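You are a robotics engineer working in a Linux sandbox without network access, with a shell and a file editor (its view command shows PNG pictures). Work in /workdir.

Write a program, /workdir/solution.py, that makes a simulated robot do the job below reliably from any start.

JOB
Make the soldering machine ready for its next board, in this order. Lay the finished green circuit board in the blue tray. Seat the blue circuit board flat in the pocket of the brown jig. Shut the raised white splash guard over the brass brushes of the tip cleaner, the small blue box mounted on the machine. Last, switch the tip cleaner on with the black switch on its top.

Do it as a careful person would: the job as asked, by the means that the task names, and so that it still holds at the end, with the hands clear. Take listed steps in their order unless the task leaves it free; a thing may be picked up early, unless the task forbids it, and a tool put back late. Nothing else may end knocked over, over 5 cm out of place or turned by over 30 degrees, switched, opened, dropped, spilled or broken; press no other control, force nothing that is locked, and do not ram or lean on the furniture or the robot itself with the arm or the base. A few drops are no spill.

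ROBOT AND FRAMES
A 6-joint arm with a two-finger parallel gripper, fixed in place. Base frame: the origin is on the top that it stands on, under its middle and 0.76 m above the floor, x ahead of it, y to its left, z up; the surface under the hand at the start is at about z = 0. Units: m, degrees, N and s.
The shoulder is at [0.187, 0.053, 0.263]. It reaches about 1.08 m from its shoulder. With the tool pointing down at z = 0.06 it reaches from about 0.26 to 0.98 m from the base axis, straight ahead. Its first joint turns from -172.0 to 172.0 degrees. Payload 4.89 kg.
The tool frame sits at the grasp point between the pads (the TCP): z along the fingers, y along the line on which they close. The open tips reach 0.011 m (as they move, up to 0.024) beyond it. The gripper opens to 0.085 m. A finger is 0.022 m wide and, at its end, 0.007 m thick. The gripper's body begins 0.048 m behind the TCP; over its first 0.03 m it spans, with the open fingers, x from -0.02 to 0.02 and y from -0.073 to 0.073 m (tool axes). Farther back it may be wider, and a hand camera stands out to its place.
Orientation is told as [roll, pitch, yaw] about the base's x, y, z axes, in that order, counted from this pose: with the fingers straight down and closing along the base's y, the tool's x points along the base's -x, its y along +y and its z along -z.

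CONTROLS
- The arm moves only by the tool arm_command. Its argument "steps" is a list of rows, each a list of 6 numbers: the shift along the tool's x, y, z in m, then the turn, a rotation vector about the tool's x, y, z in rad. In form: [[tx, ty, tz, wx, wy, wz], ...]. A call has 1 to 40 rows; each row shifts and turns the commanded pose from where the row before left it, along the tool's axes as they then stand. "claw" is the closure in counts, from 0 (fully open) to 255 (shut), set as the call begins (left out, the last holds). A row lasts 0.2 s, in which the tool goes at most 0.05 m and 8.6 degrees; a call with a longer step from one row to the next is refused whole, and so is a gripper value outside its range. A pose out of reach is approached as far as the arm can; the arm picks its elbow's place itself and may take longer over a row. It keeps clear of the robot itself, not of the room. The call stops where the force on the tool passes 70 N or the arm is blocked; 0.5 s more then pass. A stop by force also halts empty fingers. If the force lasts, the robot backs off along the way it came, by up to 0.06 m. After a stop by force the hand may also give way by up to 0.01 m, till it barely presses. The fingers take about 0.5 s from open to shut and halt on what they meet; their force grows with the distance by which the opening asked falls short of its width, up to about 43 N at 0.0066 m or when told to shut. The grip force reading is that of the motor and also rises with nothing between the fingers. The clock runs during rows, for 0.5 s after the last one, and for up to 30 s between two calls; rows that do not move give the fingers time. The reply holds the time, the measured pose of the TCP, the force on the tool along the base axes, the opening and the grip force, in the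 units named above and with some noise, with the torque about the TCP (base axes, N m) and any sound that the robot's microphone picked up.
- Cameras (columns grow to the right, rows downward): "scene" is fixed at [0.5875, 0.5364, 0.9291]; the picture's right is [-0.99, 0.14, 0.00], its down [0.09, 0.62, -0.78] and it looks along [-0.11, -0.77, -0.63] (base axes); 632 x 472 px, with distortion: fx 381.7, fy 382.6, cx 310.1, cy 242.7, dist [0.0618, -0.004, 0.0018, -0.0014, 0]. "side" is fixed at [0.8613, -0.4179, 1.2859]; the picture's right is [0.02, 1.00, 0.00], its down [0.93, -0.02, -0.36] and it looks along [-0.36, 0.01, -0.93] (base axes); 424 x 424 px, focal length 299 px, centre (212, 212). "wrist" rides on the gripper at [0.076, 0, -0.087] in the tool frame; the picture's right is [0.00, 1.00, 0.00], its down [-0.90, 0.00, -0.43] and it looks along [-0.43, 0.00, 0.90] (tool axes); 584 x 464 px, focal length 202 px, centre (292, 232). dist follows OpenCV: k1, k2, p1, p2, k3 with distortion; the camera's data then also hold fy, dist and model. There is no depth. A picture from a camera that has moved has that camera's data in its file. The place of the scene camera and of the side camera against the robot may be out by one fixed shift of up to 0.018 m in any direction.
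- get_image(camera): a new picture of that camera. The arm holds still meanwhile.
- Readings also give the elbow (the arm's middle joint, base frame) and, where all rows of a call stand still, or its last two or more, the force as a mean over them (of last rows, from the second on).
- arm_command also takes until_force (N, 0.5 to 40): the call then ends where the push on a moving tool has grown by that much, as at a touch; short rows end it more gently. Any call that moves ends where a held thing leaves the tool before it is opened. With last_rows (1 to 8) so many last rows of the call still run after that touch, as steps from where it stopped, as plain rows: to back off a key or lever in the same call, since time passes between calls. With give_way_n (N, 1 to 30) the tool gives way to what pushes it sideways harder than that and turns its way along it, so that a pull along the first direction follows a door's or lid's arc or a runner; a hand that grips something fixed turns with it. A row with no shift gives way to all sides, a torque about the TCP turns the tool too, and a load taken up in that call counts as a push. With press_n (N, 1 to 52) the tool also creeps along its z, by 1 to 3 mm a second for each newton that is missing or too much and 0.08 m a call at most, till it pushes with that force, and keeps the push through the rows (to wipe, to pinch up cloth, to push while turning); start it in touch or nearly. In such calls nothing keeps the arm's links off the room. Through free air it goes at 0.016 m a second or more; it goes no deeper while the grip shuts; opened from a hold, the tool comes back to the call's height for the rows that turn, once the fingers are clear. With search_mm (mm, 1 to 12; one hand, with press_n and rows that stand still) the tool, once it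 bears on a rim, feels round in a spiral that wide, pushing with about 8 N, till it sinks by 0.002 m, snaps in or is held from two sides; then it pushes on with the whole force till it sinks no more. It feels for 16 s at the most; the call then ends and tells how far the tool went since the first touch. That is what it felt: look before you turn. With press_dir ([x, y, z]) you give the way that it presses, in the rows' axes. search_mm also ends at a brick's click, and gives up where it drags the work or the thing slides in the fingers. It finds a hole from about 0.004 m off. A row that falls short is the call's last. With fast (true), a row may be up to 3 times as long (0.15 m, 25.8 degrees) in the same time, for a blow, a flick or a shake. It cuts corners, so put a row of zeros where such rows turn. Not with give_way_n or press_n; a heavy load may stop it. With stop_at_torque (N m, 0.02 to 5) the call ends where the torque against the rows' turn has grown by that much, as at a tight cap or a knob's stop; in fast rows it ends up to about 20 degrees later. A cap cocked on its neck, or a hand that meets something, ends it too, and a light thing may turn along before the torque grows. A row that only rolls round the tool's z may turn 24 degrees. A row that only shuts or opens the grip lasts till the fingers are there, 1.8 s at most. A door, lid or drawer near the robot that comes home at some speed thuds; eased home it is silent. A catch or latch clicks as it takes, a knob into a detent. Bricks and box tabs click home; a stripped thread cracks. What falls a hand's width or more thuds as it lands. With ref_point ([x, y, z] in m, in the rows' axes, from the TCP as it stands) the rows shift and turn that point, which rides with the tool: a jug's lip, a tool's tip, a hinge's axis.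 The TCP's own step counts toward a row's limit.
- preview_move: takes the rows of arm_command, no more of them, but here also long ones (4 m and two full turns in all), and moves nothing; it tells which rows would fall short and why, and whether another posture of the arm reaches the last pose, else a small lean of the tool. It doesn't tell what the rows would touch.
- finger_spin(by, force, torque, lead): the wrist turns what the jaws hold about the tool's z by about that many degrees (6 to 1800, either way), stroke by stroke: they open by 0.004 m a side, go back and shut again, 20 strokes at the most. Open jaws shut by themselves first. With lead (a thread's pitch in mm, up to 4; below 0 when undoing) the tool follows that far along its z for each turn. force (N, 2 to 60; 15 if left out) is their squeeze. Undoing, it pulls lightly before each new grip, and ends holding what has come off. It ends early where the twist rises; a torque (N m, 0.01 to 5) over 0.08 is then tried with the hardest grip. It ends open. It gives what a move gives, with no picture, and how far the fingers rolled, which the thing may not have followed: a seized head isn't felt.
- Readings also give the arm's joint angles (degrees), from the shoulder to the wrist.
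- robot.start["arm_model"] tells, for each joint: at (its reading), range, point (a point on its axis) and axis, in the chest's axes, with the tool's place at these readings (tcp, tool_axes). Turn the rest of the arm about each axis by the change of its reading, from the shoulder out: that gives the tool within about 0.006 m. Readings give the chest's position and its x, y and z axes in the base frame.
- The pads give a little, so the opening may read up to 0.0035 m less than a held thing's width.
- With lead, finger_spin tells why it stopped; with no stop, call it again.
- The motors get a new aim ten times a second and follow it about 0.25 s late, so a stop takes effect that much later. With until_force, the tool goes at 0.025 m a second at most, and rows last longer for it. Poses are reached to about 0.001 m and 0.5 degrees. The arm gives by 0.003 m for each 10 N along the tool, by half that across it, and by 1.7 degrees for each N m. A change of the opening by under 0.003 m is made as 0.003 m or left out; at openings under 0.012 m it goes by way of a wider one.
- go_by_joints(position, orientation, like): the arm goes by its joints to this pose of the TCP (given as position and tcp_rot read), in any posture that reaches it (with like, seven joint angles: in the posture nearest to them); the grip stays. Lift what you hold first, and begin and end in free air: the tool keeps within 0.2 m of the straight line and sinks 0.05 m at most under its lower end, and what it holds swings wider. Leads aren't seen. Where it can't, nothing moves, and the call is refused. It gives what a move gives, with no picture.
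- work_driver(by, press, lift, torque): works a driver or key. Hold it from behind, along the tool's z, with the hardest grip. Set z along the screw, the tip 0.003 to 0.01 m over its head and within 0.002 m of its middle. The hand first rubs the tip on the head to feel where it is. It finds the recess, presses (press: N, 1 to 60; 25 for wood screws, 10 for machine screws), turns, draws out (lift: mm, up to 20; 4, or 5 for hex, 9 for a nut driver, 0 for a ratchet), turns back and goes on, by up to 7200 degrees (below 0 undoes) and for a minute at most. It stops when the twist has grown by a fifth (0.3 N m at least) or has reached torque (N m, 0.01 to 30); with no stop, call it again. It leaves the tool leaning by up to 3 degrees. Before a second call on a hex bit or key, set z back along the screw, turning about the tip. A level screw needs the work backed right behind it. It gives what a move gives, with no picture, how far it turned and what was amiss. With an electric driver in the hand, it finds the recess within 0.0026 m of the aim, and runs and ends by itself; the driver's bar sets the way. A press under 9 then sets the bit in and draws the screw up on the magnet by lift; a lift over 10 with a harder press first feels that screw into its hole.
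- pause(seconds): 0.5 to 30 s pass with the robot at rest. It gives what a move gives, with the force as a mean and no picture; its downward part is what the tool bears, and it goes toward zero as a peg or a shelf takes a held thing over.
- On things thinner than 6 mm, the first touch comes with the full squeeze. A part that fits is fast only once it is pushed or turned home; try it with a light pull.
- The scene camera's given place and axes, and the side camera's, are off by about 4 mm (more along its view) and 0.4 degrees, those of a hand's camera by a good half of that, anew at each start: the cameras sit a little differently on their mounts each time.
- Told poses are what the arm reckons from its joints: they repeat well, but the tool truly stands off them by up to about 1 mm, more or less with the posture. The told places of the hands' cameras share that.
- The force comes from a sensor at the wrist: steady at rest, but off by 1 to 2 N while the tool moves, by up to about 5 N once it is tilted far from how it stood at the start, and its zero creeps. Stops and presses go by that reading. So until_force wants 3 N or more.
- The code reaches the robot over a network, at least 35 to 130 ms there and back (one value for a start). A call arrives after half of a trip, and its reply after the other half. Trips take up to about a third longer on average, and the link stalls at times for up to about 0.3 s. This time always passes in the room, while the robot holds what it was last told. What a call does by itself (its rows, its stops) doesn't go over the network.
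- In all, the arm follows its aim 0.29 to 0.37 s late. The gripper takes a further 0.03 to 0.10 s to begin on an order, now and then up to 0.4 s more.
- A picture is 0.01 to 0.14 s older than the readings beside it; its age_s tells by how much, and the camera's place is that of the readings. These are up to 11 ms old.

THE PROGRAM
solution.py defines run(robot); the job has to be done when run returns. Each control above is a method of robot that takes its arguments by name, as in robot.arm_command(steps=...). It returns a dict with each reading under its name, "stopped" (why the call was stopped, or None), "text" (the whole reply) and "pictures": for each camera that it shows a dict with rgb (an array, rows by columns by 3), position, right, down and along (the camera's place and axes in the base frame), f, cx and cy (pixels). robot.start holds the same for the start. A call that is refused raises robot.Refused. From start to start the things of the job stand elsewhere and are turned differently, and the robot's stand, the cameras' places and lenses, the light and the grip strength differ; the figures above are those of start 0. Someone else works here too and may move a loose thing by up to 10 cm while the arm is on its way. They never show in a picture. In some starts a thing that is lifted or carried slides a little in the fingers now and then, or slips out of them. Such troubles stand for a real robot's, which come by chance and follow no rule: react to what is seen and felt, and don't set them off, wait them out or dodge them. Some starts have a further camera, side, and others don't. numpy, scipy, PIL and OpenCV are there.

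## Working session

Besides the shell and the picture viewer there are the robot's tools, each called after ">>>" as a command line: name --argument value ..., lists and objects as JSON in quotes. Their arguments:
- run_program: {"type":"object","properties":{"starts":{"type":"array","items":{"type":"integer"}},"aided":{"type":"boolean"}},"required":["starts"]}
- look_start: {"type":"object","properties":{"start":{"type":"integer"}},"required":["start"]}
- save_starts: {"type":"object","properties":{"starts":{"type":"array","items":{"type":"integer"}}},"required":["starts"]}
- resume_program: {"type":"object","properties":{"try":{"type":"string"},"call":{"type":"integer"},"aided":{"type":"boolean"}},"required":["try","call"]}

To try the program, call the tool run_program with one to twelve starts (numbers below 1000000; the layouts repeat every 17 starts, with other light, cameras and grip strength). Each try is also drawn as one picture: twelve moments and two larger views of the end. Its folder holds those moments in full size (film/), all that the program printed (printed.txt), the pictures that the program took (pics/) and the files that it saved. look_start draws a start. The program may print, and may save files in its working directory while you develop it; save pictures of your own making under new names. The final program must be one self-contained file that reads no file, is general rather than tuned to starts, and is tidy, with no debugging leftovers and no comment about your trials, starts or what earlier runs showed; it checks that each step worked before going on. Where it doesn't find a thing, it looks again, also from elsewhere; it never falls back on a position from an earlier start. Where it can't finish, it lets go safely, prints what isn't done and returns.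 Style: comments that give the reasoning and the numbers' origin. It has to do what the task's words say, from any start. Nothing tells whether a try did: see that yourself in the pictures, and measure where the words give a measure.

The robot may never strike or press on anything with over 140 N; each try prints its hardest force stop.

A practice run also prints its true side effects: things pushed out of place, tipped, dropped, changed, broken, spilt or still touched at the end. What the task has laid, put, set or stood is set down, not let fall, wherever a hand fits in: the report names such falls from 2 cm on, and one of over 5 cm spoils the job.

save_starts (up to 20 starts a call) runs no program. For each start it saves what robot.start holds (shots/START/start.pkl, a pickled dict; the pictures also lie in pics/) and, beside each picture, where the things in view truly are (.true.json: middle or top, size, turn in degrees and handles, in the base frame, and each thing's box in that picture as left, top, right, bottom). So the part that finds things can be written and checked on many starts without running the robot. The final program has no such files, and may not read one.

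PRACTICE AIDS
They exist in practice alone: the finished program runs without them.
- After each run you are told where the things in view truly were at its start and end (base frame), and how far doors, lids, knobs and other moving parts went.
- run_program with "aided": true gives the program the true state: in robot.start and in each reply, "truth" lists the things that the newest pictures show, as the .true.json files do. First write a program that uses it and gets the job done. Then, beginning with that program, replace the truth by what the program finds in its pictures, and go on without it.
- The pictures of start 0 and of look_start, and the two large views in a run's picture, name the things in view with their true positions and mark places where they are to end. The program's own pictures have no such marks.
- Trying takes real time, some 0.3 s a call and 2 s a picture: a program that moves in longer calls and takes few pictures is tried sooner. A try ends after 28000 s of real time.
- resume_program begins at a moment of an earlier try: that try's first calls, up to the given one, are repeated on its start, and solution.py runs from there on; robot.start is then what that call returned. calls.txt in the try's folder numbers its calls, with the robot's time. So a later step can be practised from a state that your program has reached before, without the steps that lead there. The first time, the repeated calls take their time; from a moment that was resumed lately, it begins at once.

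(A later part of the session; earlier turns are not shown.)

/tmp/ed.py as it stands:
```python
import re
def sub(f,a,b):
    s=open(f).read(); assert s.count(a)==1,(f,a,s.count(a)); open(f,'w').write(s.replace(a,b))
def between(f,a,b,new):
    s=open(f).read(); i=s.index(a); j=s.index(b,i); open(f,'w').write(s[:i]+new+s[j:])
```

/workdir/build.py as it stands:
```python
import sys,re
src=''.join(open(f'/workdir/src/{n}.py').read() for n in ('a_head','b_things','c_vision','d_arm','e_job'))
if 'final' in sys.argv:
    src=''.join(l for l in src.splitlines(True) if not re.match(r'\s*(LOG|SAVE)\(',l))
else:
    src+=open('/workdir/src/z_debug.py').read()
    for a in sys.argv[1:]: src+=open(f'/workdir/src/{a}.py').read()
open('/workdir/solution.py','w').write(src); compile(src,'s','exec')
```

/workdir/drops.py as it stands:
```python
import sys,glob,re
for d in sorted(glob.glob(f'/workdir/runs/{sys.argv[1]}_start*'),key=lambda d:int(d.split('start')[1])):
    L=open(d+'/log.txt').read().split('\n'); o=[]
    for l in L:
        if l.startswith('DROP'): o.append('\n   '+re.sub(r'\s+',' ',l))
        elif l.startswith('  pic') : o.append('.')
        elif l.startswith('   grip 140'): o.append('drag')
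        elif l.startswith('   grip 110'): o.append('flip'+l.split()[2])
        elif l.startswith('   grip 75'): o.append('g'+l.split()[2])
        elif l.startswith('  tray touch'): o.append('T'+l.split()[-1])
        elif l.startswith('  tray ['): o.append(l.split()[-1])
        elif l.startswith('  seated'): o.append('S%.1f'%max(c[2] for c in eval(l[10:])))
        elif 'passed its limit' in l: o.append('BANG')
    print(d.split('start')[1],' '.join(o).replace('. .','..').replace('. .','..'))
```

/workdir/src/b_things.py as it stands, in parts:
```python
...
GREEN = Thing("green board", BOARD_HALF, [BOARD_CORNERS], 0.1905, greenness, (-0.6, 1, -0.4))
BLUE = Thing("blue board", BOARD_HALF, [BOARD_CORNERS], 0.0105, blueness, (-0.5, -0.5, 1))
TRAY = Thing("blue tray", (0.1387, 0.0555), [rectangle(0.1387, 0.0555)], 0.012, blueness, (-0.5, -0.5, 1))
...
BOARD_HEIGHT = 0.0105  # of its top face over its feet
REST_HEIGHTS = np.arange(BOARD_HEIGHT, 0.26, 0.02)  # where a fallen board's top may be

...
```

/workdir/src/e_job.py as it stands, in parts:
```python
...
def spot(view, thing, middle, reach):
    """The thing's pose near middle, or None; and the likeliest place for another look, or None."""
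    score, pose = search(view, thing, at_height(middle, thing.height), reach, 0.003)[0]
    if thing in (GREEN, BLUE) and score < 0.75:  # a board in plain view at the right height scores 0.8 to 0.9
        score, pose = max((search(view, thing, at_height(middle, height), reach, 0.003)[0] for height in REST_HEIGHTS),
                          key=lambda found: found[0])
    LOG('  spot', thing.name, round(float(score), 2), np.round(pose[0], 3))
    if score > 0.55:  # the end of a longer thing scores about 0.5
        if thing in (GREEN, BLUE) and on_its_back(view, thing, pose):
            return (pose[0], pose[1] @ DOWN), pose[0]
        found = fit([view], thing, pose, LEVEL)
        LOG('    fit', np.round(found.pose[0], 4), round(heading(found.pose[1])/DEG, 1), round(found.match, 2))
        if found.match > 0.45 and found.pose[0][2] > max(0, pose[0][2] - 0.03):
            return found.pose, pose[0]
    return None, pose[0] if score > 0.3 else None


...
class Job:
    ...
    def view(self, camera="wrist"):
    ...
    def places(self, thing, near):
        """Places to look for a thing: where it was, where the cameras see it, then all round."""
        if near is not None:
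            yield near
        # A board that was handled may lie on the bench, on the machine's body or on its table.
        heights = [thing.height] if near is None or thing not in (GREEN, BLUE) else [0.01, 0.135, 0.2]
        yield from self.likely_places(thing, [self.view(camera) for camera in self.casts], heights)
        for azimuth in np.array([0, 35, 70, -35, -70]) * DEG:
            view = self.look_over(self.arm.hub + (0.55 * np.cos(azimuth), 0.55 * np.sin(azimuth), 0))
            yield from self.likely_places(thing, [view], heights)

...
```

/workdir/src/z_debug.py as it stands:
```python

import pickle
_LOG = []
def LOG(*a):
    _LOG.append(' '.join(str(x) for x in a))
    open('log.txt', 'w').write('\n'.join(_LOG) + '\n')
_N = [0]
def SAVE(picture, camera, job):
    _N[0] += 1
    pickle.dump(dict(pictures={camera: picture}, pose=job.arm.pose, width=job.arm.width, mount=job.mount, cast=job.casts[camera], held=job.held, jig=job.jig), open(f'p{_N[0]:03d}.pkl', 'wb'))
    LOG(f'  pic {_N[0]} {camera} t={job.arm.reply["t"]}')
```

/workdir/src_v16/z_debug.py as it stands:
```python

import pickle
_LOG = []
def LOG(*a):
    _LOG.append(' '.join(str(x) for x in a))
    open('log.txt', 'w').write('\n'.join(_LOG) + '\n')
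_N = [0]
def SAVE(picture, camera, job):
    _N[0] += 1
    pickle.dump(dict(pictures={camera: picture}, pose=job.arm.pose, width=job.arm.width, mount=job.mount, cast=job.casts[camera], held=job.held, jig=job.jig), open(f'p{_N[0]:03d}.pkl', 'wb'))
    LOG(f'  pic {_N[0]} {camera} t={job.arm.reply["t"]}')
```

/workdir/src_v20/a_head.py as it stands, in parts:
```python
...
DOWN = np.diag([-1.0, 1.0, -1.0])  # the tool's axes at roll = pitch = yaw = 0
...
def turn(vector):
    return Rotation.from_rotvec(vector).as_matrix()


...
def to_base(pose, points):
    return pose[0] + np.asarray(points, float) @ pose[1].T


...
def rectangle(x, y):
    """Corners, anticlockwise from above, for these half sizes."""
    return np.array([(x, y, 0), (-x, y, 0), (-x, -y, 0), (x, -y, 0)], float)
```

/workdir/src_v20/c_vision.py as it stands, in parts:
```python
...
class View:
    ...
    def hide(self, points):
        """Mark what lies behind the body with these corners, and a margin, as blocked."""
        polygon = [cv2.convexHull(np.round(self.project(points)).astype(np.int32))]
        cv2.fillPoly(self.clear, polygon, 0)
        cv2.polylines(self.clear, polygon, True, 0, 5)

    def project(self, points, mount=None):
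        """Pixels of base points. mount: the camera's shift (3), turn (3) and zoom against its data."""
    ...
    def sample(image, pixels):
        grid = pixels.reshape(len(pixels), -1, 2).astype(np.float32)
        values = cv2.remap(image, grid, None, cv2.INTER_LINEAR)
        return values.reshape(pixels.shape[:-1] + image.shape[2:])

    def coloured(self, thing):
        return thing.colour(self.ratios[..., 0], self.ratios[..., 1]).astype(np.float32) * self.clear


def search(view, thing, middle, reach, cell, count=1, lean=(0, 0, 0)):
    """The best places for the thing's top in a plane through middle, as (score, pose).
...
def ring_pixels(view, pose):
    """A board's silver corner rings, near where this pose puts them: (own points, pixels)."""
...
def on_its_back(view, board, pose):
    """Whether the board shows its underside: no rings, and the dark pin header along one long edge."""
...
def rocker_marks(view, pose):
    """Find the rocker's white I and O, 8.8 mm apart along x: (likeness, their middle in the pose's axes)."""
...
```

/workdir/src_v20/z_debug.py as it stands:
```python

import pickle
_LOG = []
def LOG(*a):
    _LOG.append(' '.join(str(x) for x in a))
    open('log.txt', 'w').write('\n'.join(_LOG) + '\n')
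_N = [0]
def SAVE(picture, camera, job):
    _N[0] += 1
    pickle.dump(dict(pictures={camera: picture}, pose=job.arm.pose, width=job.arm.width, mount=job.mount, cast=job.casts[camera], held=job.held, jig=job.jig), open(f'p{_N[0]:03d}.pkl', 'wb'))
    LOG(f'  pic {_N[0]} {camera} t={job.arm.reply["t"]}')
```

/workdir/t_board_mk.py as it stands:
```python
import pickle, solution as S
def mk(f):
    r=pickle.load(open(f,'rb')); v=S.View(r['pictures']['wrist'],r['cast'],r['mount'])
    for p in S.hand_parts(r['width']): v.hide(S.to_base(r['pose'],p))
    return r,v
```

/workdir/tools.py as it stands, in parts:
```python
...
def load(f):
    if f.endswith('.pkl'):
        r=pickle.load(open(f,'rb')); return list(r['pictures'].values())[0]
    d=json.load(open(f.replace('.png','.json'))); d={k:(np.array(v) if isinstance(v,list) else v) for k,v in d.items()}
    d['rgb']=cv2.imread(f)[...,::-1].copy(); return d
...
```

```bash
cd /workdir && cat > /tmp/e2.py <<'E'
import sys; sys.path.insert(0,'/tmp')
from ed import *
f='/workdir/src/e_job.py'
sub('/workdir/src/b_things.py','REST_HEIGHTS = np.arange(BOARD_HEIGHT, 0.26, 0.02)  # where a fallen board\'s top may be',
 "REST_HEIGHTS = np.array([0, 0.125, 0.18, 0.212]) + BOARD_HEIGHT  # on the bench, machine body, table and jig")
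sub(f,'''        # A board that was handled may lie on the bench, on the machine's body or on its table.
        heights = [thing.height] if near is None or thing not in (GREEN, BLUE) else [0.01, 0.135, 0.2]
''','''        heights = REST_HEIGHTS if near is not None and thing in (GREEN, BLUE) else [thing.height]
''')
E
python /tmp/e2.py && python build.py && python - <<'E'
import sys; sys.path.insert(0,'/workdir')
from t_board_mk import *
import numpy as np
for n in (58,67,76,85,94,103):
    r,v=mk(f'/workdir/runs/020_start28/p{n:03d}.pkl')
    import re
    L=[l for l in open('/workdir/runs/020_start28/log.txt') if l.startswith('  tray [')][-1]
    p=np.array(re.search(r'\[(.*)\]',L)[1].split(),float); h=float(L.split(']')[1].split()[0])
    v.hide(S.to_base((p,S.turn(h*S.DEG*S.UP)),S.rectangle(*S.TRAY.half)))
    S.LOG=print
    S.spot(v,S.BLUE,np.array([0.38,-0.35,0.1]),0.2)
import cv2
r,v=mk('/workdir/runs/020_start28/p058.pkl')
x,y=np.meshgrid(np.arange(-80,81)*0.001,np.arange(-80,81)*0.001)
px=v.project(np.dstack([x+0.42,-y-0.276,0*x+0.012]))
a=v.sample(v.rgb,px).astype(np.uint8); b=(v.sample(v.coloured(S.BLUE),px)*255).astype(np.uint8)
cv2.imwrite('/workdir/v/m.png',cv2.resize(np.hstack([a[...,::-1],np.dstack([b]*3)]),None,fx=3,fy=3))
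E
```

```text
  spot blue board 0.58 [ 0.419 -0.278  0.01 ]
    back? 0.53 0
    fit [ 0.4179 -0.2737 -0.0016] 165.1 0.51
  spot blue board 0.58 [ 0.422 -0.278  0.01 ]
    back? 0.61 0
    fit [ 0.4211 -0.2761  0.0061] 166.3 0.53
  spot blue board 0.57 [ 0.422 -0.278  0.01 ]
    back? 0.62 0
    fit [ 0.419  -0.2758  0.0089] 165.5 0.55
  spot blue board 0.57 [ 0.422 -0.278  0.01 ]
    back? 0.58 0
    fit [ 0.4215 -0.2759  0.0073] 167.1 0.59
  spot blue board 0.57 [ 0.419 -0.278  0.01 ]
    back? 0.39 0
    fit [ 0.4219 -0.2759  0.0068] 166.9 0.66
  spot blue board 0.57 [ 0.422 -0.278  0.01 ]
    back? 0.63 0
    fit [ 0.4219 -0.2765  0.0074] 166.0 0.59
```

View /workdir/v/m.png

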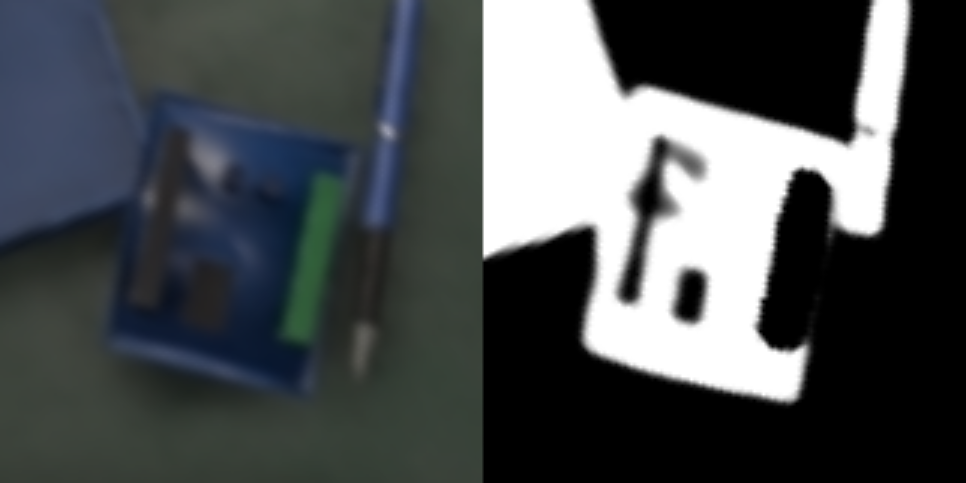

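```bash
cd /workdir && cat > /tmp/e3.py <<'E'
import sys; sys.path.insert(0,'/tmp')
from ed import *
f='/workdir/src/c_vision.py'
between(f,'def on_its_back(','def rocker_marks(','''def on_its_back(view, board, pose):
    """Whether the board shows its underside: no rings, but a dark or green connector along a long edge."""
    x, y = np.meshgrid(np.arange(-32, 33) * 0.001, np.arange(-22, 23) * 0.001)
    pixels = view.project(to_base(pose, np.dstack([x, y, 0 * x])))
    light = view.sample(view.rgb, pixels).max(2)
    bare, green, clear = (view.sample(image, pixels) for image in (view.coloured(board), view.coloured(GREEN), view.clear))
    connector = (bare < 0.3) & ((light < np.median(light)) | (green > 0.5)) & (clear > 0.99)
    strips = np.convolve(connector.mean(0), np.ones(4) / 4, "valid")
    LOG('    back?', round(max(strips[:12].max(), strips[-12:].max()), 2), len(ring_pixels(view, pose)[0]))
    return max(strips[:12].max(), strips[-12:].max()) > 0.75 and len(ring_pixels(view, pose)[0]) < 2


''')
E
python /tmp/e3.py && python build.py && python - <<'E'
import sys; sys.path.insert(0,'/workdir')
from t_board_mk import *
import numpy as np,re,pickle
for n in (58,67,76,85,94,103):
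    r,v=mk(f'/workdir/runs/020_start28/p{n:03d}.pkl')
    L=[l for l in open('/workdir/runs/020_start28/log.txt') if l.startswith('  tray [')][-1]
    p=np.array(re.search(r'\[(.*)\]',L)[1].split(),float); h=float(L.split(']')[1].split()[0])
    v.hide(S.to_base((p,S.turn(h*S.DEG*S.UP)),S.rectangle(*S.TRAY.half)))
    S.LOG=lambda *a: print(*a,end=' ') 
    S.spot(v,S.BLUE,np.array([0.38,-0.35,0.1]),0.2); print()
out=[]
for d,n,name,s,p,so,po in pickle.load(open('/tmp/spot.pkl','rb')):
    if d=='020_start28' and n>57: continue
    r,v=mk(f'/workdir/runs/{d}/p{n:03d}.pkl'); log=[]
    S.LOG=lambda *a: log.append(a)
    pose,_=S.spot(v,S.GREEN if name=='green' else S.BLUE,p,0.2)
    b=[l for l in log if 'back' in l[0]]
    if pose is None or b[0][1]>0.35 or log[0][2]<0.75: print(d,n,[x for l in log for x in l][1:])
E
```

```text
  spot blue board 0.58 [ 0.419 -0.278  0.01 ]     back? 1.0 0 
  spot blue board 0.58 [ 0.422 -0.278  0.01 ]     back? 1.0 0 
  spot blue board 0.57 [ 0.422 -0.278  0.01 ]     back? 1.0 0 
  spot blue board 0.57 [ 0.422 -0.278  0.01 ]     back? 1.0 0 
  spot blue board 0.57 [ 0.419 -0.278  0.01 ]     back? 1.0 0 
  spot blue board 0.57 [ 0.422 -0.278  0.01 ]     back? 1.0 0 
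018_start27 19 ['green board', 0.76, array([0.507, 0.051, 0.01 ]), '    back?', np.float64(1.0), 0]
018_start27 28 ['green board', 0.77, array([0.506, 0.05 , 0.01 ]), '    back?', np.float64(1.0), 0]
018_start27 30 ['green board', 0.76, array([0.494, 0.075, 0.01 ]), '    back?', np.float64(1.0), 0]
020_start26 19 ['green board', 0.77, array([ 0.396, -0.087,  0.01 ]), '    back?', np.float64(1.0), 0]
020_start26 20 ['green board', 0.78, array([ 0.396, -0.087,  0.01 ]), '    back?', np.float64(1.0), 0]
020_start32 19 ['green board', 0.03, array([ 0.527, -0.064,  0.01 ])]
```

```bash
cd /workdir && cat > /tmp/e4.py <<'E'
import sys; sys.path.insert(0,'/tmp')
from ed import *
f='/workdir/src/e_job.py'
sub(f,'''    if score > 0.55:  # the end of a longer thing scores about 0.5
        if thing in (GREEN, BLUE) and on_its_back(view, thing, pose):
            return (pose[0], pose[1] @ DOWN), pose[0]
''','''    if thing in (GREEN, BLUE) and score > 0.45 and on_its_back(view, thing, pose):  # parts cover a fifth of that side
        return (pose[0], pose[1] @ DOWN), pose[0]
    if score > 0.55:  # the end of a longer thing scores about 0.5
''')
f='/workdir/src/c_vision.py'
sub(f,'''    bare, green, clear = (view.sample(image, pixels) for image in (view.coloured(board), view.coloured(GREEN), view.clear))
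    connector = (bare < 0.3) & ((light < np.median(light)) | (green > 0.5)) & (clear > 0.99)
''','''    paint, green = (view.sample(view.coloured(thing), pixels) for thing in (board, GREEN))
    connector = (paint < 0.3) & ((light < np.median(light)) | (green > 0.5)) & (view.sample(view.clear, pixels) > 0.99)
''')
E
python /tmp/e4.py && python build.py x2
```

```text
(no output)
```

>>> run_program --starts '[26,28,32,36,37,38]' --aided true

```text
start 26: the program ran to its end; ended at 288 s after 158 calls; force stops 0; side effects: board was dropped, not set down; circuit board was let fall 22 cm into its place; picture: runs/022_start26/film.png
truly, at the start (base frame, m): circuit board middle [0.534, -0.199, 0.186], turned 120.0 degrees; blue board tray top [0.344, 0.011, 0.003], turned -135.0 degrees; circuit board middle [0.306, 0.391, 0.006], turned 33.0 degrees; jig pocket top [0.691, -0.175, 0.2], turned -135.0 degrees; splash guard middle [0.914, -0.258, 0.295], turned to 90.0 degrees (shut 0.0, open 105.0); tip cleaner switch middle [0.96, -0.188, 0.254], turned to -12.0 degrees (shut -12.0, open 12.0)
truly, at the end (base frame, m): circuit board middle [0.413, -0.009, 0.015], turned 81.0 degrees; blue board tray top [0.344, 0.012, 0.003], turned -135.0 degrees; circuit board middle [0.306, 0.391, 0.006], turned 33.0 degrees; jig pocket top [0.691, -0.175, 0.2], turned -135.0 degrees; splash guard middle [0.914, -0.258, 0.295], turned to 90.0 degrees (shut 0.0, open 105.0); tip cleaner switch middle [0.96, -0.188, 0.254], turned to -12.0 degrees (shut -12.0, open 12.0); sliding table middle [0.604, -0.179, 0.169], slid to 0.0 (shut 0.0, open 0.38); blue board tray middle [0.344, 0.012, 0.006], turned -135.0 degrees; board jig middle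 [0.691, -0.175, 0.196], turned -135.0 degrees; pen middle [0.474, 0.12, 0.005], turned -53.0 degrees; red emergency stop middle [0.303, -0.235, 0.062], slid to 0.0 (shut 0.0, open 0.006)
truly, parts that move: splash guard turns from 0 (shut) to 105 (open) degrees: 90 at the start, 90 to 90 on the way, 90 at the end; tip cleaner switch turns from -12 (shut) to 12 (open) degrees: -12 at the start, -12 to -12 on the way, -12 at the end; right brass roller brush turns from 0 (shut) to 360 (open) degrees: 0 at the start, 0 to 0 on the way, 0 at the end; sliding table slides from 0 (shut) to 380 (open) mm: 0 at the start, 0 to 0 on the way, 0 at the end; left brass roller brush turns from 0 (shut) to 360 (open) degrees: 0 at the start, 0 to 0 on the way, 0 at the end; red emergency stop slides from 0 (shut) to 6 (open) mm: 0 at the start, 0 to 0 on the way, 0 at the end; green cycle button slides from 0 (shut) to 3 (open) mm: -0 at the start, -0 to -0 on the way, -0 at the end; blue in button slides from 0 (shut) to 3 (open) mm: -0 at the start, -0 to -0 on the way, -0 at the end
Done: measure the machine.
Stopped: the green board is not in the tray. Not done: lay the green board in the blue tray; seat the blue board in the jig; shut the splash guard; switch the tip cleaner on; take the hand away.

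start 28: the program ran to its end; ended at 385 s after 233 calls; force stops 0; side effects: board was dropped, not set down; board was dropped, not set down; picture: runs/022_start28/film.png
truly, at the start (base frame, m): circuit board middle [0.388, -0.454, 0.186], turned 139.0 degrees; blue board tray top [0.22, -0.235, 0.003], turned 180.0 degrees; circuit board middle [0.488, -0.102, 0.006], turned 7.0 degrees; jig pocket top [0.414, -0.612, 0.2], turned 180.0 degrees; splash guard middle [0.514, -0.829, 0.295], turned to 90.0 degrees (shut 0.0, open 105.0); tip cleaner switch middle [0.595, -0.812, 0.254], turned to -12.0 degrees (shut -12.0, open 12.0)
truly, at the end (base frame, m): circuit board middle [0.22, -0.235, 0.009], turned 90.0 degrees; blue board tray top [0.22, -0.235, 0.003], turned 180.0 degrees; circuit board middle [0.415, -0.613, 0.206], turned -180.0 degrees; jig pocket top [0.414, -0.612, 0.2], turned 180.0 degrees; splash guard middle [0.514, -0.829, 0.295], turned to 90.0 degrees (shut 0.0, open 105.0); tip cleaner switch middle [0.595, -0.812, 0.254], turned to -12.0 degrees (shut -12.0, open 12.0); board jig middle [0.414, -0.612, 0.196], turned 180.0 degrees; sliding table middle [0.35, -0.554, 0.169], slid to 0.0 (shut 0.0, open 0.38); right brass roller brush middle [0.523, -0.784, 0.233], turned to 0.0 degrees (shut 0.0, open 360.0); left brass roller brush middle [0.547, -0.784, 0.233], turned to 0.0 degrees (shut 0.0, open 360.0); soldering iron middle [0.579, -0.574, 0.145], turned 180.0 degrees; dross tray middle [0.528, -0.784, 0.202], turned 180.0 degrees; soldering station middle [0.762, -0.517, 0.169], turned 180.0 degrees
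truly, parts that move: splash guard turns from 0 (shut) to 105 (open) degrees: 90 at the start, 90 to 90 on the way, 90 at the end; tip cleaner switch turns from -12 (shut) to 12 (open) degrees: -12 at the start, -12 to -12 on the way, -12 at the end; right brass roller brush turns from 0 (shut) to 360 (open) degrees: 0 at the start, 0 to 0 on the way, 0 at the end; left brass roller brush turns from 0 (shut) to 360 (open) degrees: 0 at the start, 0 to 0 on the way, 0 at the end; sliding table slides from 0 (shut) to 380 (open) mm: 0 at the start, 0 to 0 on the way, 0 at the end; soldering station switch turns from -12 (shut) to 12 (open) degrees: -12 at the start, -12 to -12 on the way, -12 at the end; blue in button slides from 0 (shut) to 3 (open) mm: -0 at the start, -0 to -0 on the way, -0 at the end; green cycle button slides from 0 (shut) to 3 (open) mm: -0 at the start, -0 to -0 on the way, -0 at the end
Done: measure the machine.
Done: lay the green board in the blue tray.
Done: seat the blue board in the jig.
Done: shut the splash guard.
Done: switch the tip cleaner on.
Done: take the hand away.

start 32: the program ran to its end; ended at 413 s after 251 calls; force stops 0; side effects: board was dropped, not set down; board was dropped, not set down; picture: runs/022_start32/film.png
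truly, at the start (base frame, m): circuit board middle [0.688, -0.191, 0.186], turned 147.0 degrees; blue board tray top [0.293, 0.132, 0.003], turned -135.0 degrees; circuit board middle [0.367, 0.441, 0.006], turned -82.0 degrees; jig pocket top [0.761, -0.104, 0.2], turned -135.0 degrees; splash guard middle [0.985, -0.187, 0.295], turned to 90.0 degrees (shut 0.0, open 105.0); sliding table middle [0.675, -0.108, 0.169], slid to 0.0 (shut 0.0, open 0.38)
truly, at the end (base frame, m): circuit board middle [0.292, 0.131, 0.009], turned 135.0 degrees; blue board tray top [0.293, 0.132, 0.003], turned -135.0 degrees; circuit board middle [0.761, -0.105, 0.206], turned -135.0 degrees; jig pocket top [0.761, -0.104, 0.2], turned -135.0 degrees; splash guard middle [0.985, -0.187, 0.295], turned to 90.0 degrees (shut 0.0, open 105.0); board jig middle [0.761, -0.104, 0.196], turned -135.0 degrees; sliding table middle [0.675, -0.108, 0.169], slid to 0.0 (shut 0.0, open 0.38); right brass roller brush middle [0.96, -0.149, 0.233], turned to 0.0 degrees (shut 0.0, open 360.0); left brass roller brush middle [0.977, -0.132, 0.233], turned to 0.0 degrees (shut 0.0, open 360.0); soldering iron middle [0.851, 0.039, 0.145], turned -135.0 degrees; dross tray middle [0.963, -0.145, 0.202], turned -135.0 degrees; soldering station switch middle [0.814, 0.265, 0.204], turned to -12.0 degrees (shut -12.0, open 12.0); soldering station middle [0.94, 0.209, 0.169], turned -135.0 degrees
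truly, parts that move: splash guard turns from 0 (shut) to 105 (open) degrees: 90 at the start, 90 to 90 on the way, 90 at the end; sliding table slides from 0 (shut) to 380 (open) mm: 0 at the start, 0 to 0 on the way, 0 at the end; right brass roller brush turns from 0 (shut) to 360 (open) degrees: 0 at the start, 0 to 0 on the way, 0 at the end; left brass roller brush turns from 0 (shut) to 360 (open) degrees: 0 at the start, 0 to 0 on the way, 0 at the end; soldering station switch turns from -12 (shut) to 12 (open) degrees: -12 at the start, -12 to -12 on the way, -12 at the end; tip cleaner switch turns from -12 (shut) to 12 (open) degrees: -12 at the start, -12 to -12 on the way, -12 at the end; red emergency stop slides from 0 (shut) to 6 (open) mm: 0 at the start, 0 to 0 on the way, 0 at the end; blue in button slides from 0 (shut) to 3 (open) mm: -0 at the start, -0 to -0 on the way, -0 at the end
Done: measure the machine.
Done: lay the green board in the blue tray.
Done: seat the blue board in the jig.
Done: shut the splash guard.
Done: switch the tip cleaner on.
Done: take the hand away.

start 36: the program ran to its end; ended at 176 s after 108 calls; force stops 0; side effects: table was changed; circuit board was let fall 4 cm into its place; picture: runs/022_start36/film.png
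truly, at the start (base frame, m): circuit board middle [0.704, -0.252, 0.186], turned -40.0 degrees; blue board tray top [0.321, 0.103, 0.003], turned -135.0 degrees; circuit board middle [0.341, 0.361, 0.006], turned -95.0 degrees; jig pocket top [0.761, -0.104, 0.2], turned -135.0 degrees; splash guard middle [0.985, -0.187, 0.295], turned to 90.0 degrees (shut 0.0, open 105.0); tip cleaner switch middle [1.031, -0.118, 0.254], turned to -12.0 degrees (shut -12.0, open 12.0); sliding table middle [0.675, -0.108, 0.169], slid to 0.0 (shut 0.0, open 0.38); board jig middle [0.761, -0.104, 0.196], turned -135.0 degrees
truly, at the end (base frame, m): circuit board middle [0.67, -0.181, 0.144], turned 46.0 degrees; blue board tray top [0.321, 0.103, 0.003], turned -135.0 degrees; circuit board middle [0.341, 0.361, 0.006], turned -95.0 degrees; jig pocket top [1.022, -0.365, 0.2], turned -135.0 degrees; splash guard middle [0.985, -0.187, 0.295], turned to 90.0 degrees (shut 0.0, open 105.0); tip cleaner switch middle [1.031, -0.118, 0.254], turned to -12.0 degrees (shut -12.0, open 12.0); right brass roller brush middle [0.96, -0.149, 0.233], turned to 0.0 degrees (shut 0.0, open 360.0); left brass roller brush middle [0.977, -0.132, 0.233], turned to 0.0 degrees (shut 0.0, open 360.0); soldering iron middle [0.851, 0.039, 0.145], turned -135.0 degrees; dross tray middle [0.963, -0.145, 0.202], turned -135.0 degrees; sliding table middle [0.936, -0.369, 0.169], slid to 0.3692 (shut 0.0, open 0.38)
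truly, parts that move: splash guard turns from 0 (shut) to 105 (open) degrees: 90 at the start, 90 to 90 on the way, 90 at the end; tip cleaner switch turns from -12 (shut) to 12 (open) degrees: -12 at the start, -12 to -12 on the way, -12 at the end; sliding table slides from 0 (shut) to 380 (open) mm: 0 at the start, 0 to 369.2 on the way, 369.2 at the end; right brass roller brush turns from 0 (shut) to 360 (open) degrees: 0 at the start, 0 to 0 on the way, 0 at the end; left brass roller brush turns from 0 (shut) to 360 (open) degrees: 0 at the start, 0 to 0 on the way, 0 at the end; soldering station switch turns from -12 (shut) to 12 (open) degrees: -12 at the start, -12 to -12 on the way, -12 at the end; red emergency stop slides from 0 (shut) to 6 (open) mm: 0 at the start, 0 to 0 on the way, 0 at the end; green cycle button slides from 0 (shut) to 3 (open) mm: -0 at the start, -0 to -0 on the way, -0 at the end
Done: measure the machine.
Stopped: there is no room for the hand. Not done: lay the green board in the blue tray; seat the blue board in the jig; shut the splash guard; switch the tip cleaner on; take the hand away.

start 37: the program ran to its end; ended at 359 s after 238 calls; force stops 0; side effects: board was dropped, not set down; picture: runs/022_start37/film.png
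truly, at the start (base frame, m): circuit board middle [0.616, -0.06, 0.186], turned 108.0 degrees; blue board tray top [0.4, 0.067, 0.003], turned -135.0 degrees; circuit board middle [0.347, 0.335, 0.006], turned 30.0 degrees; jig pocket top [0.761, -0.104, 0.2], turned -135.0 degrees; splash guard middle [0.985, -0.187, 0.295], turned to 90.0 degrees (shut 0.0, open 105.0); tip cleaner switch middle [1.031, -0.118, 0.254], turned to -12.0 degrees (shut -12.0, open 12.0)
truly, at the end (base frame, m): circuit board middle [0.375, 0.09, 0.009], turned 137.0 degrees; blue board tray top [0.375, 0.091, 0.003], turned -134.0 degrees; circuit board middle [0.762, -0.104, 0.206], turned -135.0 degrees; jig pocket top [0.761, -0.104, 0.2], turned -135.0 degrees; splash guard middle [0.985, -0.187, 0.295], turned to 90.0 degrees (shut 0.0, open 105.0); tip cleaner switch middle [1.031, -0.118, 0.254], turned to -12.0 degrees (shut -12.0, open 12.0); board jig middle [0.761, -0.104, 0.196], turned -135.0 degrees; sliding table middle [0.675, -0.108, 0.169], slid to 0.0 (shut 0.0, open 0.38); right brass roller brush middle [0.96, -0.149, 0.233], turned to 0.0 degrees (shut 0.0, open 360.0); left brass roller brush middle [0.977, -0.132, 0.233], turned to 0.0 degrees (shut 0.0, open 360.0); soldering iron middle [0.851, 0.039, 0.145], turned -135.0 degrees; dross tray middle [0.963, -0.145, 0.202], turned -135.0 degrees; soldering station switch middle [0.814, 0.265, 0.204], turned to -12.0 degrees (shut -12.0, open 12.0); soldering station middle [0.94, 0.209, 0.169], turned -135.0 degrees
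truly, parts that move: splash guard turns from 0 (shut) to 105 (open) degrees: 90 at the start, 90 to 90 on the way, 90 at the end; tip cleaner switch turns from -12 (shut) to 12 (open) degrees: -12 at the start, -12 to -12 on the way, -12 at the end; sliding table slides from 0 (shut) to 380 (open) mm: 0 at the start, 0 to 0 on the way, 0 at the end; right brass roller brush turns from 0 (shut) to 360 (open) degrees: 0 at the start, 0 to 0 on the way, 0 at the end; left brass roller brush turns from 0 (shut) to 360 (open) degrees: 0 at the start, 0 to 0 on the way, 0 at the end; soldering station switch turns from -12 (shut) to 12 (open) degrees: -12 at the start, -12 to -12 on the way, -12 at the end; red emergency stop slides from 0 (shut) to 6 (open) mm: 0 at the start, 0 to 0 on the way, 0 at the end; green cycle button slides from 0 (shut) to 3 (open) mm: -0 at the start, -0 to -0 on the way, -0 at the end
Done: measure the machine.
Done: lay the green board in the blue tray.
Done: seat the blue board in the jig.
Done: shut the splash guard.
Done: switch the tip cleaner on.
Done: take the hand away.

start 38: the program ran to its end; ended at 273 s after 185 calls; force stops 0; side effects: board was dropped, not set down; picture: runs/022_start38/film.png
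truly, at the start (base frame, m): circuit board middle [0.425, -0.461, 0.186], turned -152.0 degrees; blue board tray top [0.243, -0.235, 0.003], turned 180.0 degrees; circuit board middle [0.672, 0.04, 0.006], turned -123.0 degrees; jig pocket top [0.464, -0.612, 0.2], turned 180.0 degrees; splash guard middle [0.564, -0.83, 0.295], turned to 90.0 degrees (shut 0.0, open 105.0); tip cleaner switch middle [0.645, -0.812, 0.254], turned to -12.0 degrees (shut -12.0, open 12.0)
truly, at the end (base frame, m): circuit board middle [0.244, -0.235, 0.009], turned 90.0 degrees; blue board tray top [0.243, -0.235, 0.003], turned 180.0 degrees; circuit board middle [0.464, -0.612, 0.206], turned 179.0 degrees; jig pocket top [0.464, -0.612, 0.2], turned 180.0 degrees; splash guard middle [0.564, -0.83, 0.295], turned to 90.0 degrees (shut 0.0, open 105.0); tip cleaner switch middle [0.645, -0.812, 0.254], turned to -12.0 degrees (shut -12.0, open 12.0); board jig middle [0.464, -0.612, 0.196], turned 180.0 degrees; sliding table middle [0.4, -0.554, 0.169], slid to 0.0 (shut 0.0, open 0.38); right brass roller brush middle [0.573, -0.784, 0.233], turned to 0.0 degrees (shut 0.0, open 360.0); left brass roller brush middle [0.597, -0.784, 0.233], turned to 0.0 degrees (shut 0.0, open 360.0); soldering iron middle [0.629, -0.574, 0.145], turned 180.0 degrees; dross tray middle [0.578, -0.784, 0.202], turned 180.0 degrees; soldering station middle [0.812, -0.517, 0.169], turned 180.0 degrees
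truly, parts that move: splash guard turns from 0 (shut) to 105 (open) degrees: 90 at the start, 90 to 90 on the way, 90 at the end; tip cleaner switch turns from -12 (shut) to 12 (open) degrees: -12 at the start, -12 to -12 on the way, -12 at the end; sliding table slides from 0 (shut) to 380 (open) mm: 0 at the start, 0 to 0 on the way, 0 at the end; right brass roller brush turns from 0 (shut) to 360 (open) degrees: 0 at the start, 0 to 0 on the way, 0 at the end; left brass roller brush turns from 0 (shut) to 360 (open) degrees: 0 at the start, 0 to 0 on the way, 0 at the end; green cycle button slides from 0 (shut) to 3 (open) mm: -0 at the start, -0 to -0 on the way, -0 at the end; blue in button slides from 0 (shut) to 3 (open) mm: -0 at the start, -0 to -0 on the way, -0 at the end; red emergency stop slides from 0 (shut) to 6 (open) mm: 0 at the start, 0 to 0 on the way, 0 at the end
Done: measure the machine.
Done: lay the green board in the blue tray.
Done: seat the blue board in the jig.
Done: shut the splash guard.
Done: switch the tip cleaner on.
Done: take the hand away.
```

```bash
cd /workdir && python drops.py 022; awk '/DROP g/{f=1} f' runs/022_start36/log.txt | grep -v "^  board" | cut -c1-220 | head -50
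```

```text
26 .................. g0.0715 
   DROP g [-0.094 0.276 0.033] .. drag .. drag .. drag .. drag .. drag .. drag .. drag .. drag .. drag
28 .................. g0.072 
   DROP g [-0.13 0.294 0.033] .. drag .. flip0.0612 .. flip0.0612 ........ g0.072 
   DROP g [-0.133 0.191 0.033] ... g0.072 . 0.0/12/152 T-0.0031 ........ g0.0716 
   DROP b [0.006 0.181 0.033] .. flip0.072 ....... g0.072 .... S-1.0
32 .................. g0.0717 
   DROP g [-0.069 0.325 0.033] .. drag .. drag .. drag ... g0.0717 
   DROP g [-0.075 0.308 -0.035] .. drag ... g0.0717 . 0.0/12/152 T-0.0035 ........ g0.0717 
   DROP b [0.007 0.182 0.033] ... g0.0717 
   DROP b [0.032 0.209 0.033] ... g0.0717 
   DROP b [0.042 0.166 0.033] ... g0.0721 ..... S-1.2
36 ................... g0.072 
   DROP g [-0.091 0.207 0.033] ... g0.0717 
   DROP g [-0.095 0.282 0.033] .. flip0.072 .......
37 .................. g0.0717 
   DROP g [-0.105 0.315 0.033] .. drag .. drag ... g0.072 
   DROP g [-0.095 0.324 0.033] ... g0.072 . 0.0/0/148 .. 0.0/0/150 T-0.0003 ........ g0.0717 
   DROP b [0.004 0.109 0.034] .... g0.072 
   DROP b [0.005 0.105 0.033] .... g0.0717 
   DROP b [0.003 0.102 0.033] .... g0.072 ..... S-0.6
38 .................. g0.072 
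   DROP g [-0.168 0.309 0.033] ... g0.072 
   DROP g [-0.155 0.316 -0.047] ... g0.072 . 0.0/0/153 T-0.0001 ........ g0.072 
   DROP b [ 0.136 0.509 -0.162] ... g0.0717 
   DROP b [ 0.134 0.507 -0.162] ... g0.072 
   DROP b [ 0.132 0.506 -0.162] ... g0.072 ... S-0.9
DROP g [-0.091  0.207  0.033]
SLIPPED [-0.091  0.24   0.033]
   move [0.5298 0.0023 0.2756] [0.3, 5.6, 47.7] err [-0.1  0.1  0.5] [-0.1 -0.   0. ]  [1.2, -0.6, 0.5] 0.0784 [] 69.5
   grip 0 0.0851 0.0 []
   move [0.5293 0.0473 0.4203] [-0.1, 0.0, 90.3] err [-0.3  0.  -0.2] [ 0.1 -0.  -0. ]  [0.3, -0.6, -0.2] 0.0851 [] 75.7
  pic 20 wrist t=76.8
  spot green board 0.85 [ 0.572 -0.046  0.19 ]
    back? 0.0 0
    fit [ 0.5723 -0.047   0.1877] 134.9 0.94
   grip 8 0.0823 0.0 []
   move [ 0.5719 -0.0472  0.2581] [0.2, 0.2, 44.9] err [-0.4 -0.2  0.1] [-0.2  0.2  0. ]  [0.6, 0.1, 0.8] 0.0823 [] 81.4
  pic 21 wrist t=82.5
   move [ 0.573  -0.0466  0.2602] [0.2, 0.2, 44.9] err [ 0.6  0.4 -0.5] [-0.2  0.2  0.3]  [0.0, 0.1, 0.7] 0.0823 [] 83.6
   move [ 0.5726 -0.0464  0.2123] [-0.2, 0.0, 45.4] err [ 0.2  0.6 -0.4] [ 0.2 -0.  -0.2]  [0.0, 0.3, 0.2] 0.0823 [] 86.3
  pic 22 wrist t=87.4
   move [ 0.5728 -0.0466  0.195 ] [-0.2, -0.1, 45.4] err [ 0.4  0.4 -0.7] [ 0.2 -0.1 -0.2]  [0.0, -0.4, 0.0] 0.0823 [] 90.4
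   grip 75 0.0717 43.2 []
   move [ 0.5725 -0.0463  0.2199] [-0.2, 0.0, 45.4] err [-0.1  0.5 -0.4] [ 0.1  0.  -0.1]  [-0.6, 0.0, -0.5] 0.0717 [] 93.3
   move [0.5233 0.0062 0.2454] [-0.1, 2.5, 45.4] err [-0.5 -0.2  0.4] [-0.  -0.1 -0.1]  [0.4, -0.6, -0.2] 0.0717 [] 94.9
   move [0.4701 0.0484 0.2454] [0.2, 5.1, 45.4] err [ 0.  -0.3  0.4] [-0.3 -0.2 -0.1]  [0.2, -0.7, -0.7] 0.0784 ['heard: thud'] 96.0
DROP g [-0.095  0.282  0.033]
SLIPPED [-0.1    0.315  0.033]
   move [0.4699 0.0485 0.2754] [0.3, 5.0, 45.4] err [-0.2 -0.   0.2] [-0.2 -0.2 -0. ]  [0.7, -0.8, -0.1] 0.0784 [] 97.1
   grip 0 0.0851 0.0 []
   move [0.4655 0.0942 0.4207] [0.0, 0.2, 96.6] err [0.8 1.  0.2] [-0.   0.2  0.1]  [0.1, -0.2, 0.3] 0.0851 [] 103.5
  pic 23 wrist t=104.6
  spot green board 0.75 [0.503 0.046 0.01 ]
    back? 1.0 0
   move [0.4984 0.0899 0.32  ] [0.0, 0.1, 96.1] err [-0.  -0.4  0. ] [ 0.   0.1 -0.2]  [-0.4, 0.1, -0.4] 0.0851 [] 107.2
  pic 24 wrist t=108.3
  spot green board 0.76 [0.503 0.042 0.01 ]
    back? 1.0 0
   grip 0 0.0851 0.2 []
   move [0.5026 0.0428 0.0792] [0.0, -30.1, -95.0] err [-0.4  0.3 -0.1] [ 0.2 -0.1  0.3]  [1.5, 0.0, 0.0] 0.0851 [] 118.0
   move [0.5028 0.0428 0.0346] [0.1, -30.0, -95.0] err [-0.2  0.3  0.3] [ 0.1 -0.   0.3]  [1.1, -0.6, 0.3] 0.0851 [] 120.5
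   move [0.5026 0.0419 0.0151] [0.0, -30.0, -95.0] err [-0.3 -0.7 20.7] [ 0.1 -0.   0.2] stopped in row 16: the force on the tool changed by as much  [0.7, -0.8, 0.3] 0.0851 [] 124.2
   move [0.5025 0.0418 0.0208] [0.1, -30.0, -95.0] err [-0.1 -0.1 -0.3] [-0.1  0.   0. ]  [1.4, -0.4, 0.0] 0.0851 [] 125.1
   grip 110 0.072 42.6 []
   move [0.5022 0.042  0.0603] [0.0, -30.0, -94.6] err [-0.4  0.2 -0.7] [-0.2  0.  -0.3]  [1.2, -0.5, -1.2] 0.072 [] 128.4
   move [ 0.6758 -0.1911  0.2521] [0.0, 68.1, 134.8] err [0.7 0.5 0.1] [-0.2  0.1  0.1]  [1.0, -2.2, -2.2] 0.072 [] 138.8
   move [ 0.6761 -0.1909  0.2071] [0.0, 68.0, 135.3] err [0.7 0.5 0.1] [ 0.4 -0.  -0.2]  [1.5, -1.8, -2.3] 0.072 [] 142.5
   grip 0 0.0851 0.1 []
   move [ 0.617 -0.132  0.241] [0.0, 68.0, 135.4] err [0.4 0.2 0.2] [ 0.3 -0.  -0.1]  [1.2, -2.8, -2.0] 0.0851 [] 151.0
   move [ 0.6168 -0.132   0.3006] [0.1, 68.0, 135.4] err [-0.   0.1 -0.3] [ 0.  -0.  -0.1]  [1.5, -2.2, -1.5] 0.0851 [] 152.5
   move [0.4991 0.0903 0.3206] [-0.1, -0.1, 95.8] err [0.7 0.  0.6] [ 0.1 -0.1  0.1]  [-0.1, -0.8, 0.3] 0.0851 [] 156.6
  pic 25 wrist t=157.7
  spot green board 0.04 [0.701 0.231 0.136]
  pic 26 scene t=157.7
  pic 27 wrist t=159.1
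  pic 28 side t=159.1
```

View /workdir/runs/022_start36/film.png

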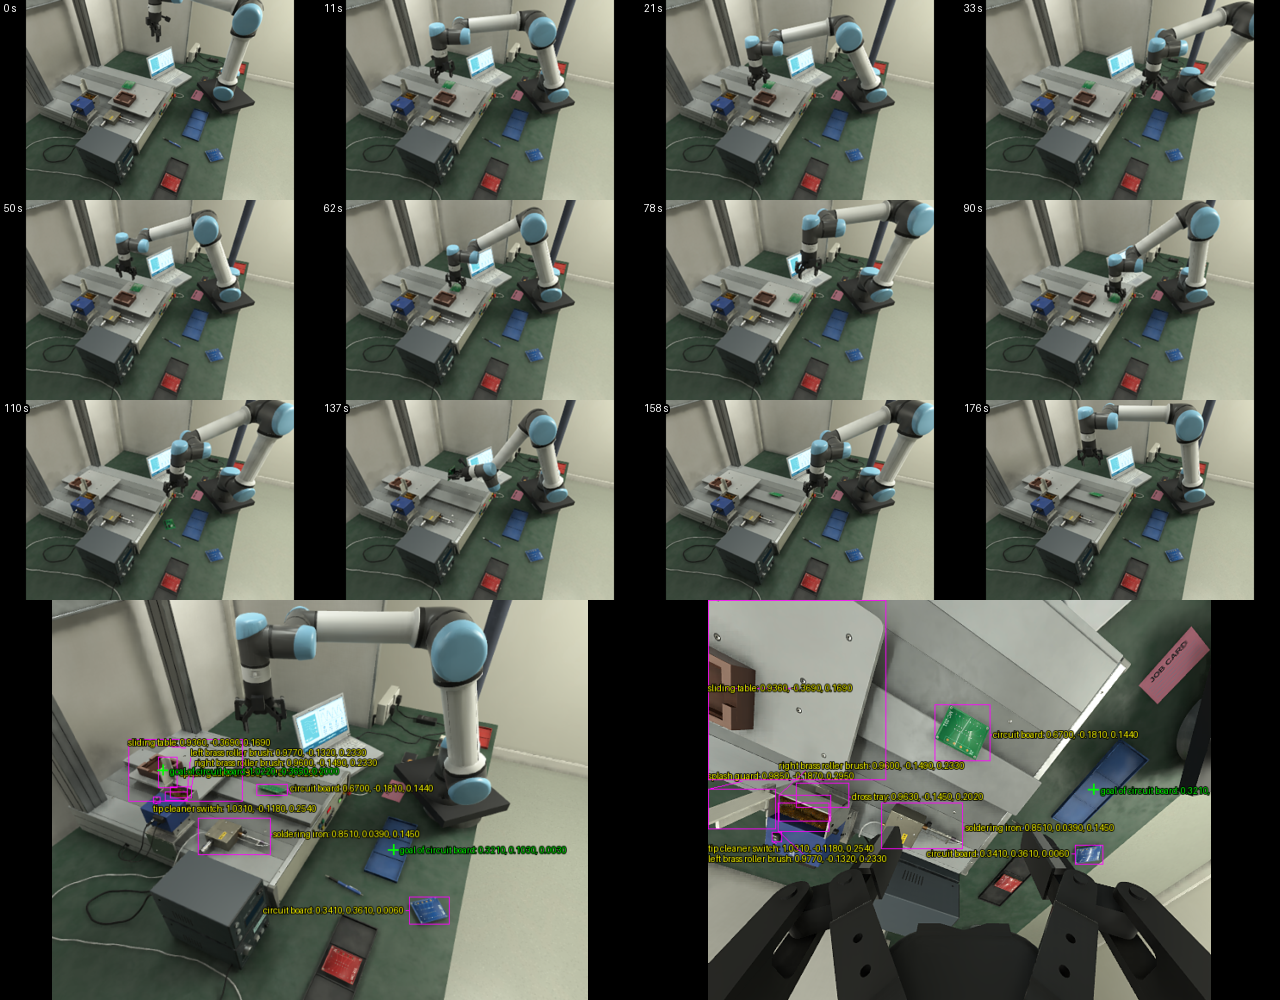

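```bash
cd /workdir && awk '$2>105 && $2<142' runs/022_start36/calls.txt; cat > src/x5.py <<'E'

def run(robot):
    print(robot.start["text"][:400])
    robot.pause(seconds=3)
    r = robot.get_image(camera="scene"); r = robot.get_image(camera="side"); r = robot.get_image(camera="wrist")
E
python build.py x5
```

```text
75 107.2 s arm_command
76 108.3 s pause
77 108.3 s get_image
78 109.8 s arm_command
79 118.0 s arm_command
80 120.5 s arm_command
81 124.2 s arm_command
82 125.1 s arm_command
83 126.7 s arm_command
84 128.4 s arm_command
85 137.1 s arm_command
86 138.8 s arm_command
```

>>> resume_program --try "022_start36" --call 84 --aided true

```text
start 36: the program ran to its end; ended at 132 s after 4 calls; force stops 0; side effects: table was changed; board is still touched; board was dropped, not set down; circuit board was let fall 22 cm into its place; picture: runs/023_start36/film.png
truly, at the start (base frame, m): circuit board middle [0.704, -0.252, 0.186], turned -40.0 degrees; blue board tray top [0.321, 0.103, 0.003], turned -135.0 degrees; circuit board middle [0.341, 0.361, 0.006], turned -95.0 degrees; jig pocket top [0.761, -0.104, 0.2], turned -135.0 degrees; splash guard middle [0.985, -0.187, 0.295], turned to 90.0 degrees (shut 0.0, open 105.0); tip cleaner switch middle [1.031, -0.118, 0.254], turned to -12.0 degrees (shut -12.0, open 12.0); sliding table middle [0.675, -0.108, 0.169], slid to 0.0 (shut 0.0, open 0.38); board jig middle [0.761, -0.104, 0.196], turned -135.0 degrees
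truly, at the end (base frame, m): circuit board middle [0.502, 0.043, 0.046], turned 174.0 degrees; blue board tray top [0.321, 0.103, 0.003], turned -135.0 degrees; circuit board middle [0.341, 0.361, 0.006], turned -95.0 degrees; jig pocket top [1.022, -0.365, 0.2], turned -135.0 degrees; splash guard middle [0.985, -0.187, 0.295], turned to 90.0 degrees (shut 0.0, open 105.0); tip cleaner switch middle [1.031, -0.118, 0.254], turned to -12.0 degrees (shut -12.0, open 12.0); blue in button middle [0.553, -0.005, 0.084], slid to -0.0 (shut 0.0, open 0.003); yellow reset button middle [0.534, -0.023, 0.052], slid to -0.0 (shut 0.0, open 0.003); green cycle button middle [0.535, -0.023, 0.084], slid to -0.0 (shut 0.0, open 0.003); pen middle [0.544, 0.191, 0.005], turned -53.0 degrees; blue board tray middle [0.321, 0.103, 0.006], turned -135.0 degrees; table power switch middle [0.404, -0.154, 0.056], turned to 12.0 degrees (shut -12.0, open 12.0); red emergency stop middle [0.374, -0.165, 0.062], slid to 0.0 (shut 0.0, open 0.006); usb lead middle [0.356, -0.252, 0.008]; soldering iron middle [0.851, 0.039, 0.145], turned -135.0 degrees; feed controller switch middle [0.811, 0.261, 0.04], turned to 12.0 degrees (shut -12.0, open 12.0)
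truly, parts that move: splash guard turns from 0 (shut) to 105 (open) degrees: 90 at the start, 90 to 90 on the way, 90 at the end; tip cleaner switch turns from -12 (shut) to 12 (open) degrees: -12 at the start, -12 to -12 on the way, -12 at the end; sliding table slides from 0 (shut) to 380 (open) mm: 0 at the start, 0 to 62.4 on the way, 62.4 at the end; right brass roller brush turns from 0 (shut) to 360 (open) degrees: 0 at the start, 0 to 0 on the way, 0 at the end; left brass roller brush turns from 0 (shut) to 360 (open) degrees: 0 at the start, 0 to 0 on the way, 0 at the end; soldering station switch turns from -12 (shut) to 12 (open) degrees: -12 at the start, -12 to -12 on the way, -12 at the end; red emergency stop slides from 0 (shut) to 6 (open) mm: 0 at the start, 0 to 0 on the way, 0 at the end; feed controller switch turns from -12 (shut) to 12 (open) degrees: 12 at the start, 12 to 12 on the way, 12 at the end
t: 128.4
position: [0.5022, 0.0419, 0.0602]
tcp_rot: [0.0, -30.0, -94.6]
ft_force: [1.2, -0.5, -1.2]
wrist_torque: [-0.03, 0.17, -0.08]
grip_width: 0.072
grasp_force: 42.6
joint angles: [3.6, 28.5, 0.0, 127.6, 151.4, 119.7, 99.4]
elbow: [0.2621, 0.02, 0.637]
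joints allow a turn about the tool's z of: [70.0, -270.0]
chest position: [0.0001, 0.0, 0.2631]
chest axes: [[1.0, 0.0, 0.0], [0.0, 1.0, 0.0]
```

```bash
cd /workdir && ls runs/023_start36/pics runs/023_start36/film; python - <<'E'
import cv2,glob,numpy as np
fs=sorted(glob.glob('/workdir/runs/023_start36/pics/*.png'))
w=[f for f in fs if 'wrist' in f][-1]; s=[f for f in fs if 'scene' in f][-1]; d=[f for f in fs if 'side' in f][-1]
ims=[cv2.resize(cv2.imread(f),(700,556)) for f in (w,d)]
cv2.imwrite('/workdir/v/m.png',np.hstack(ims))
E
```

```text
runs/023_start36/film:
00_0s.png
01_11s.png
02_21s.png
03_33s.png
04_50s.png
05_62s.png
06_78s.png
07_90s.png
08_104s.png
09_118s.png
10_132s.png
11_132s.png

runs/023_start36/pics:
108_scene.json
108_scene.png
109_side.json
109_side.png
110_wrist.json
110_wrist.png
```

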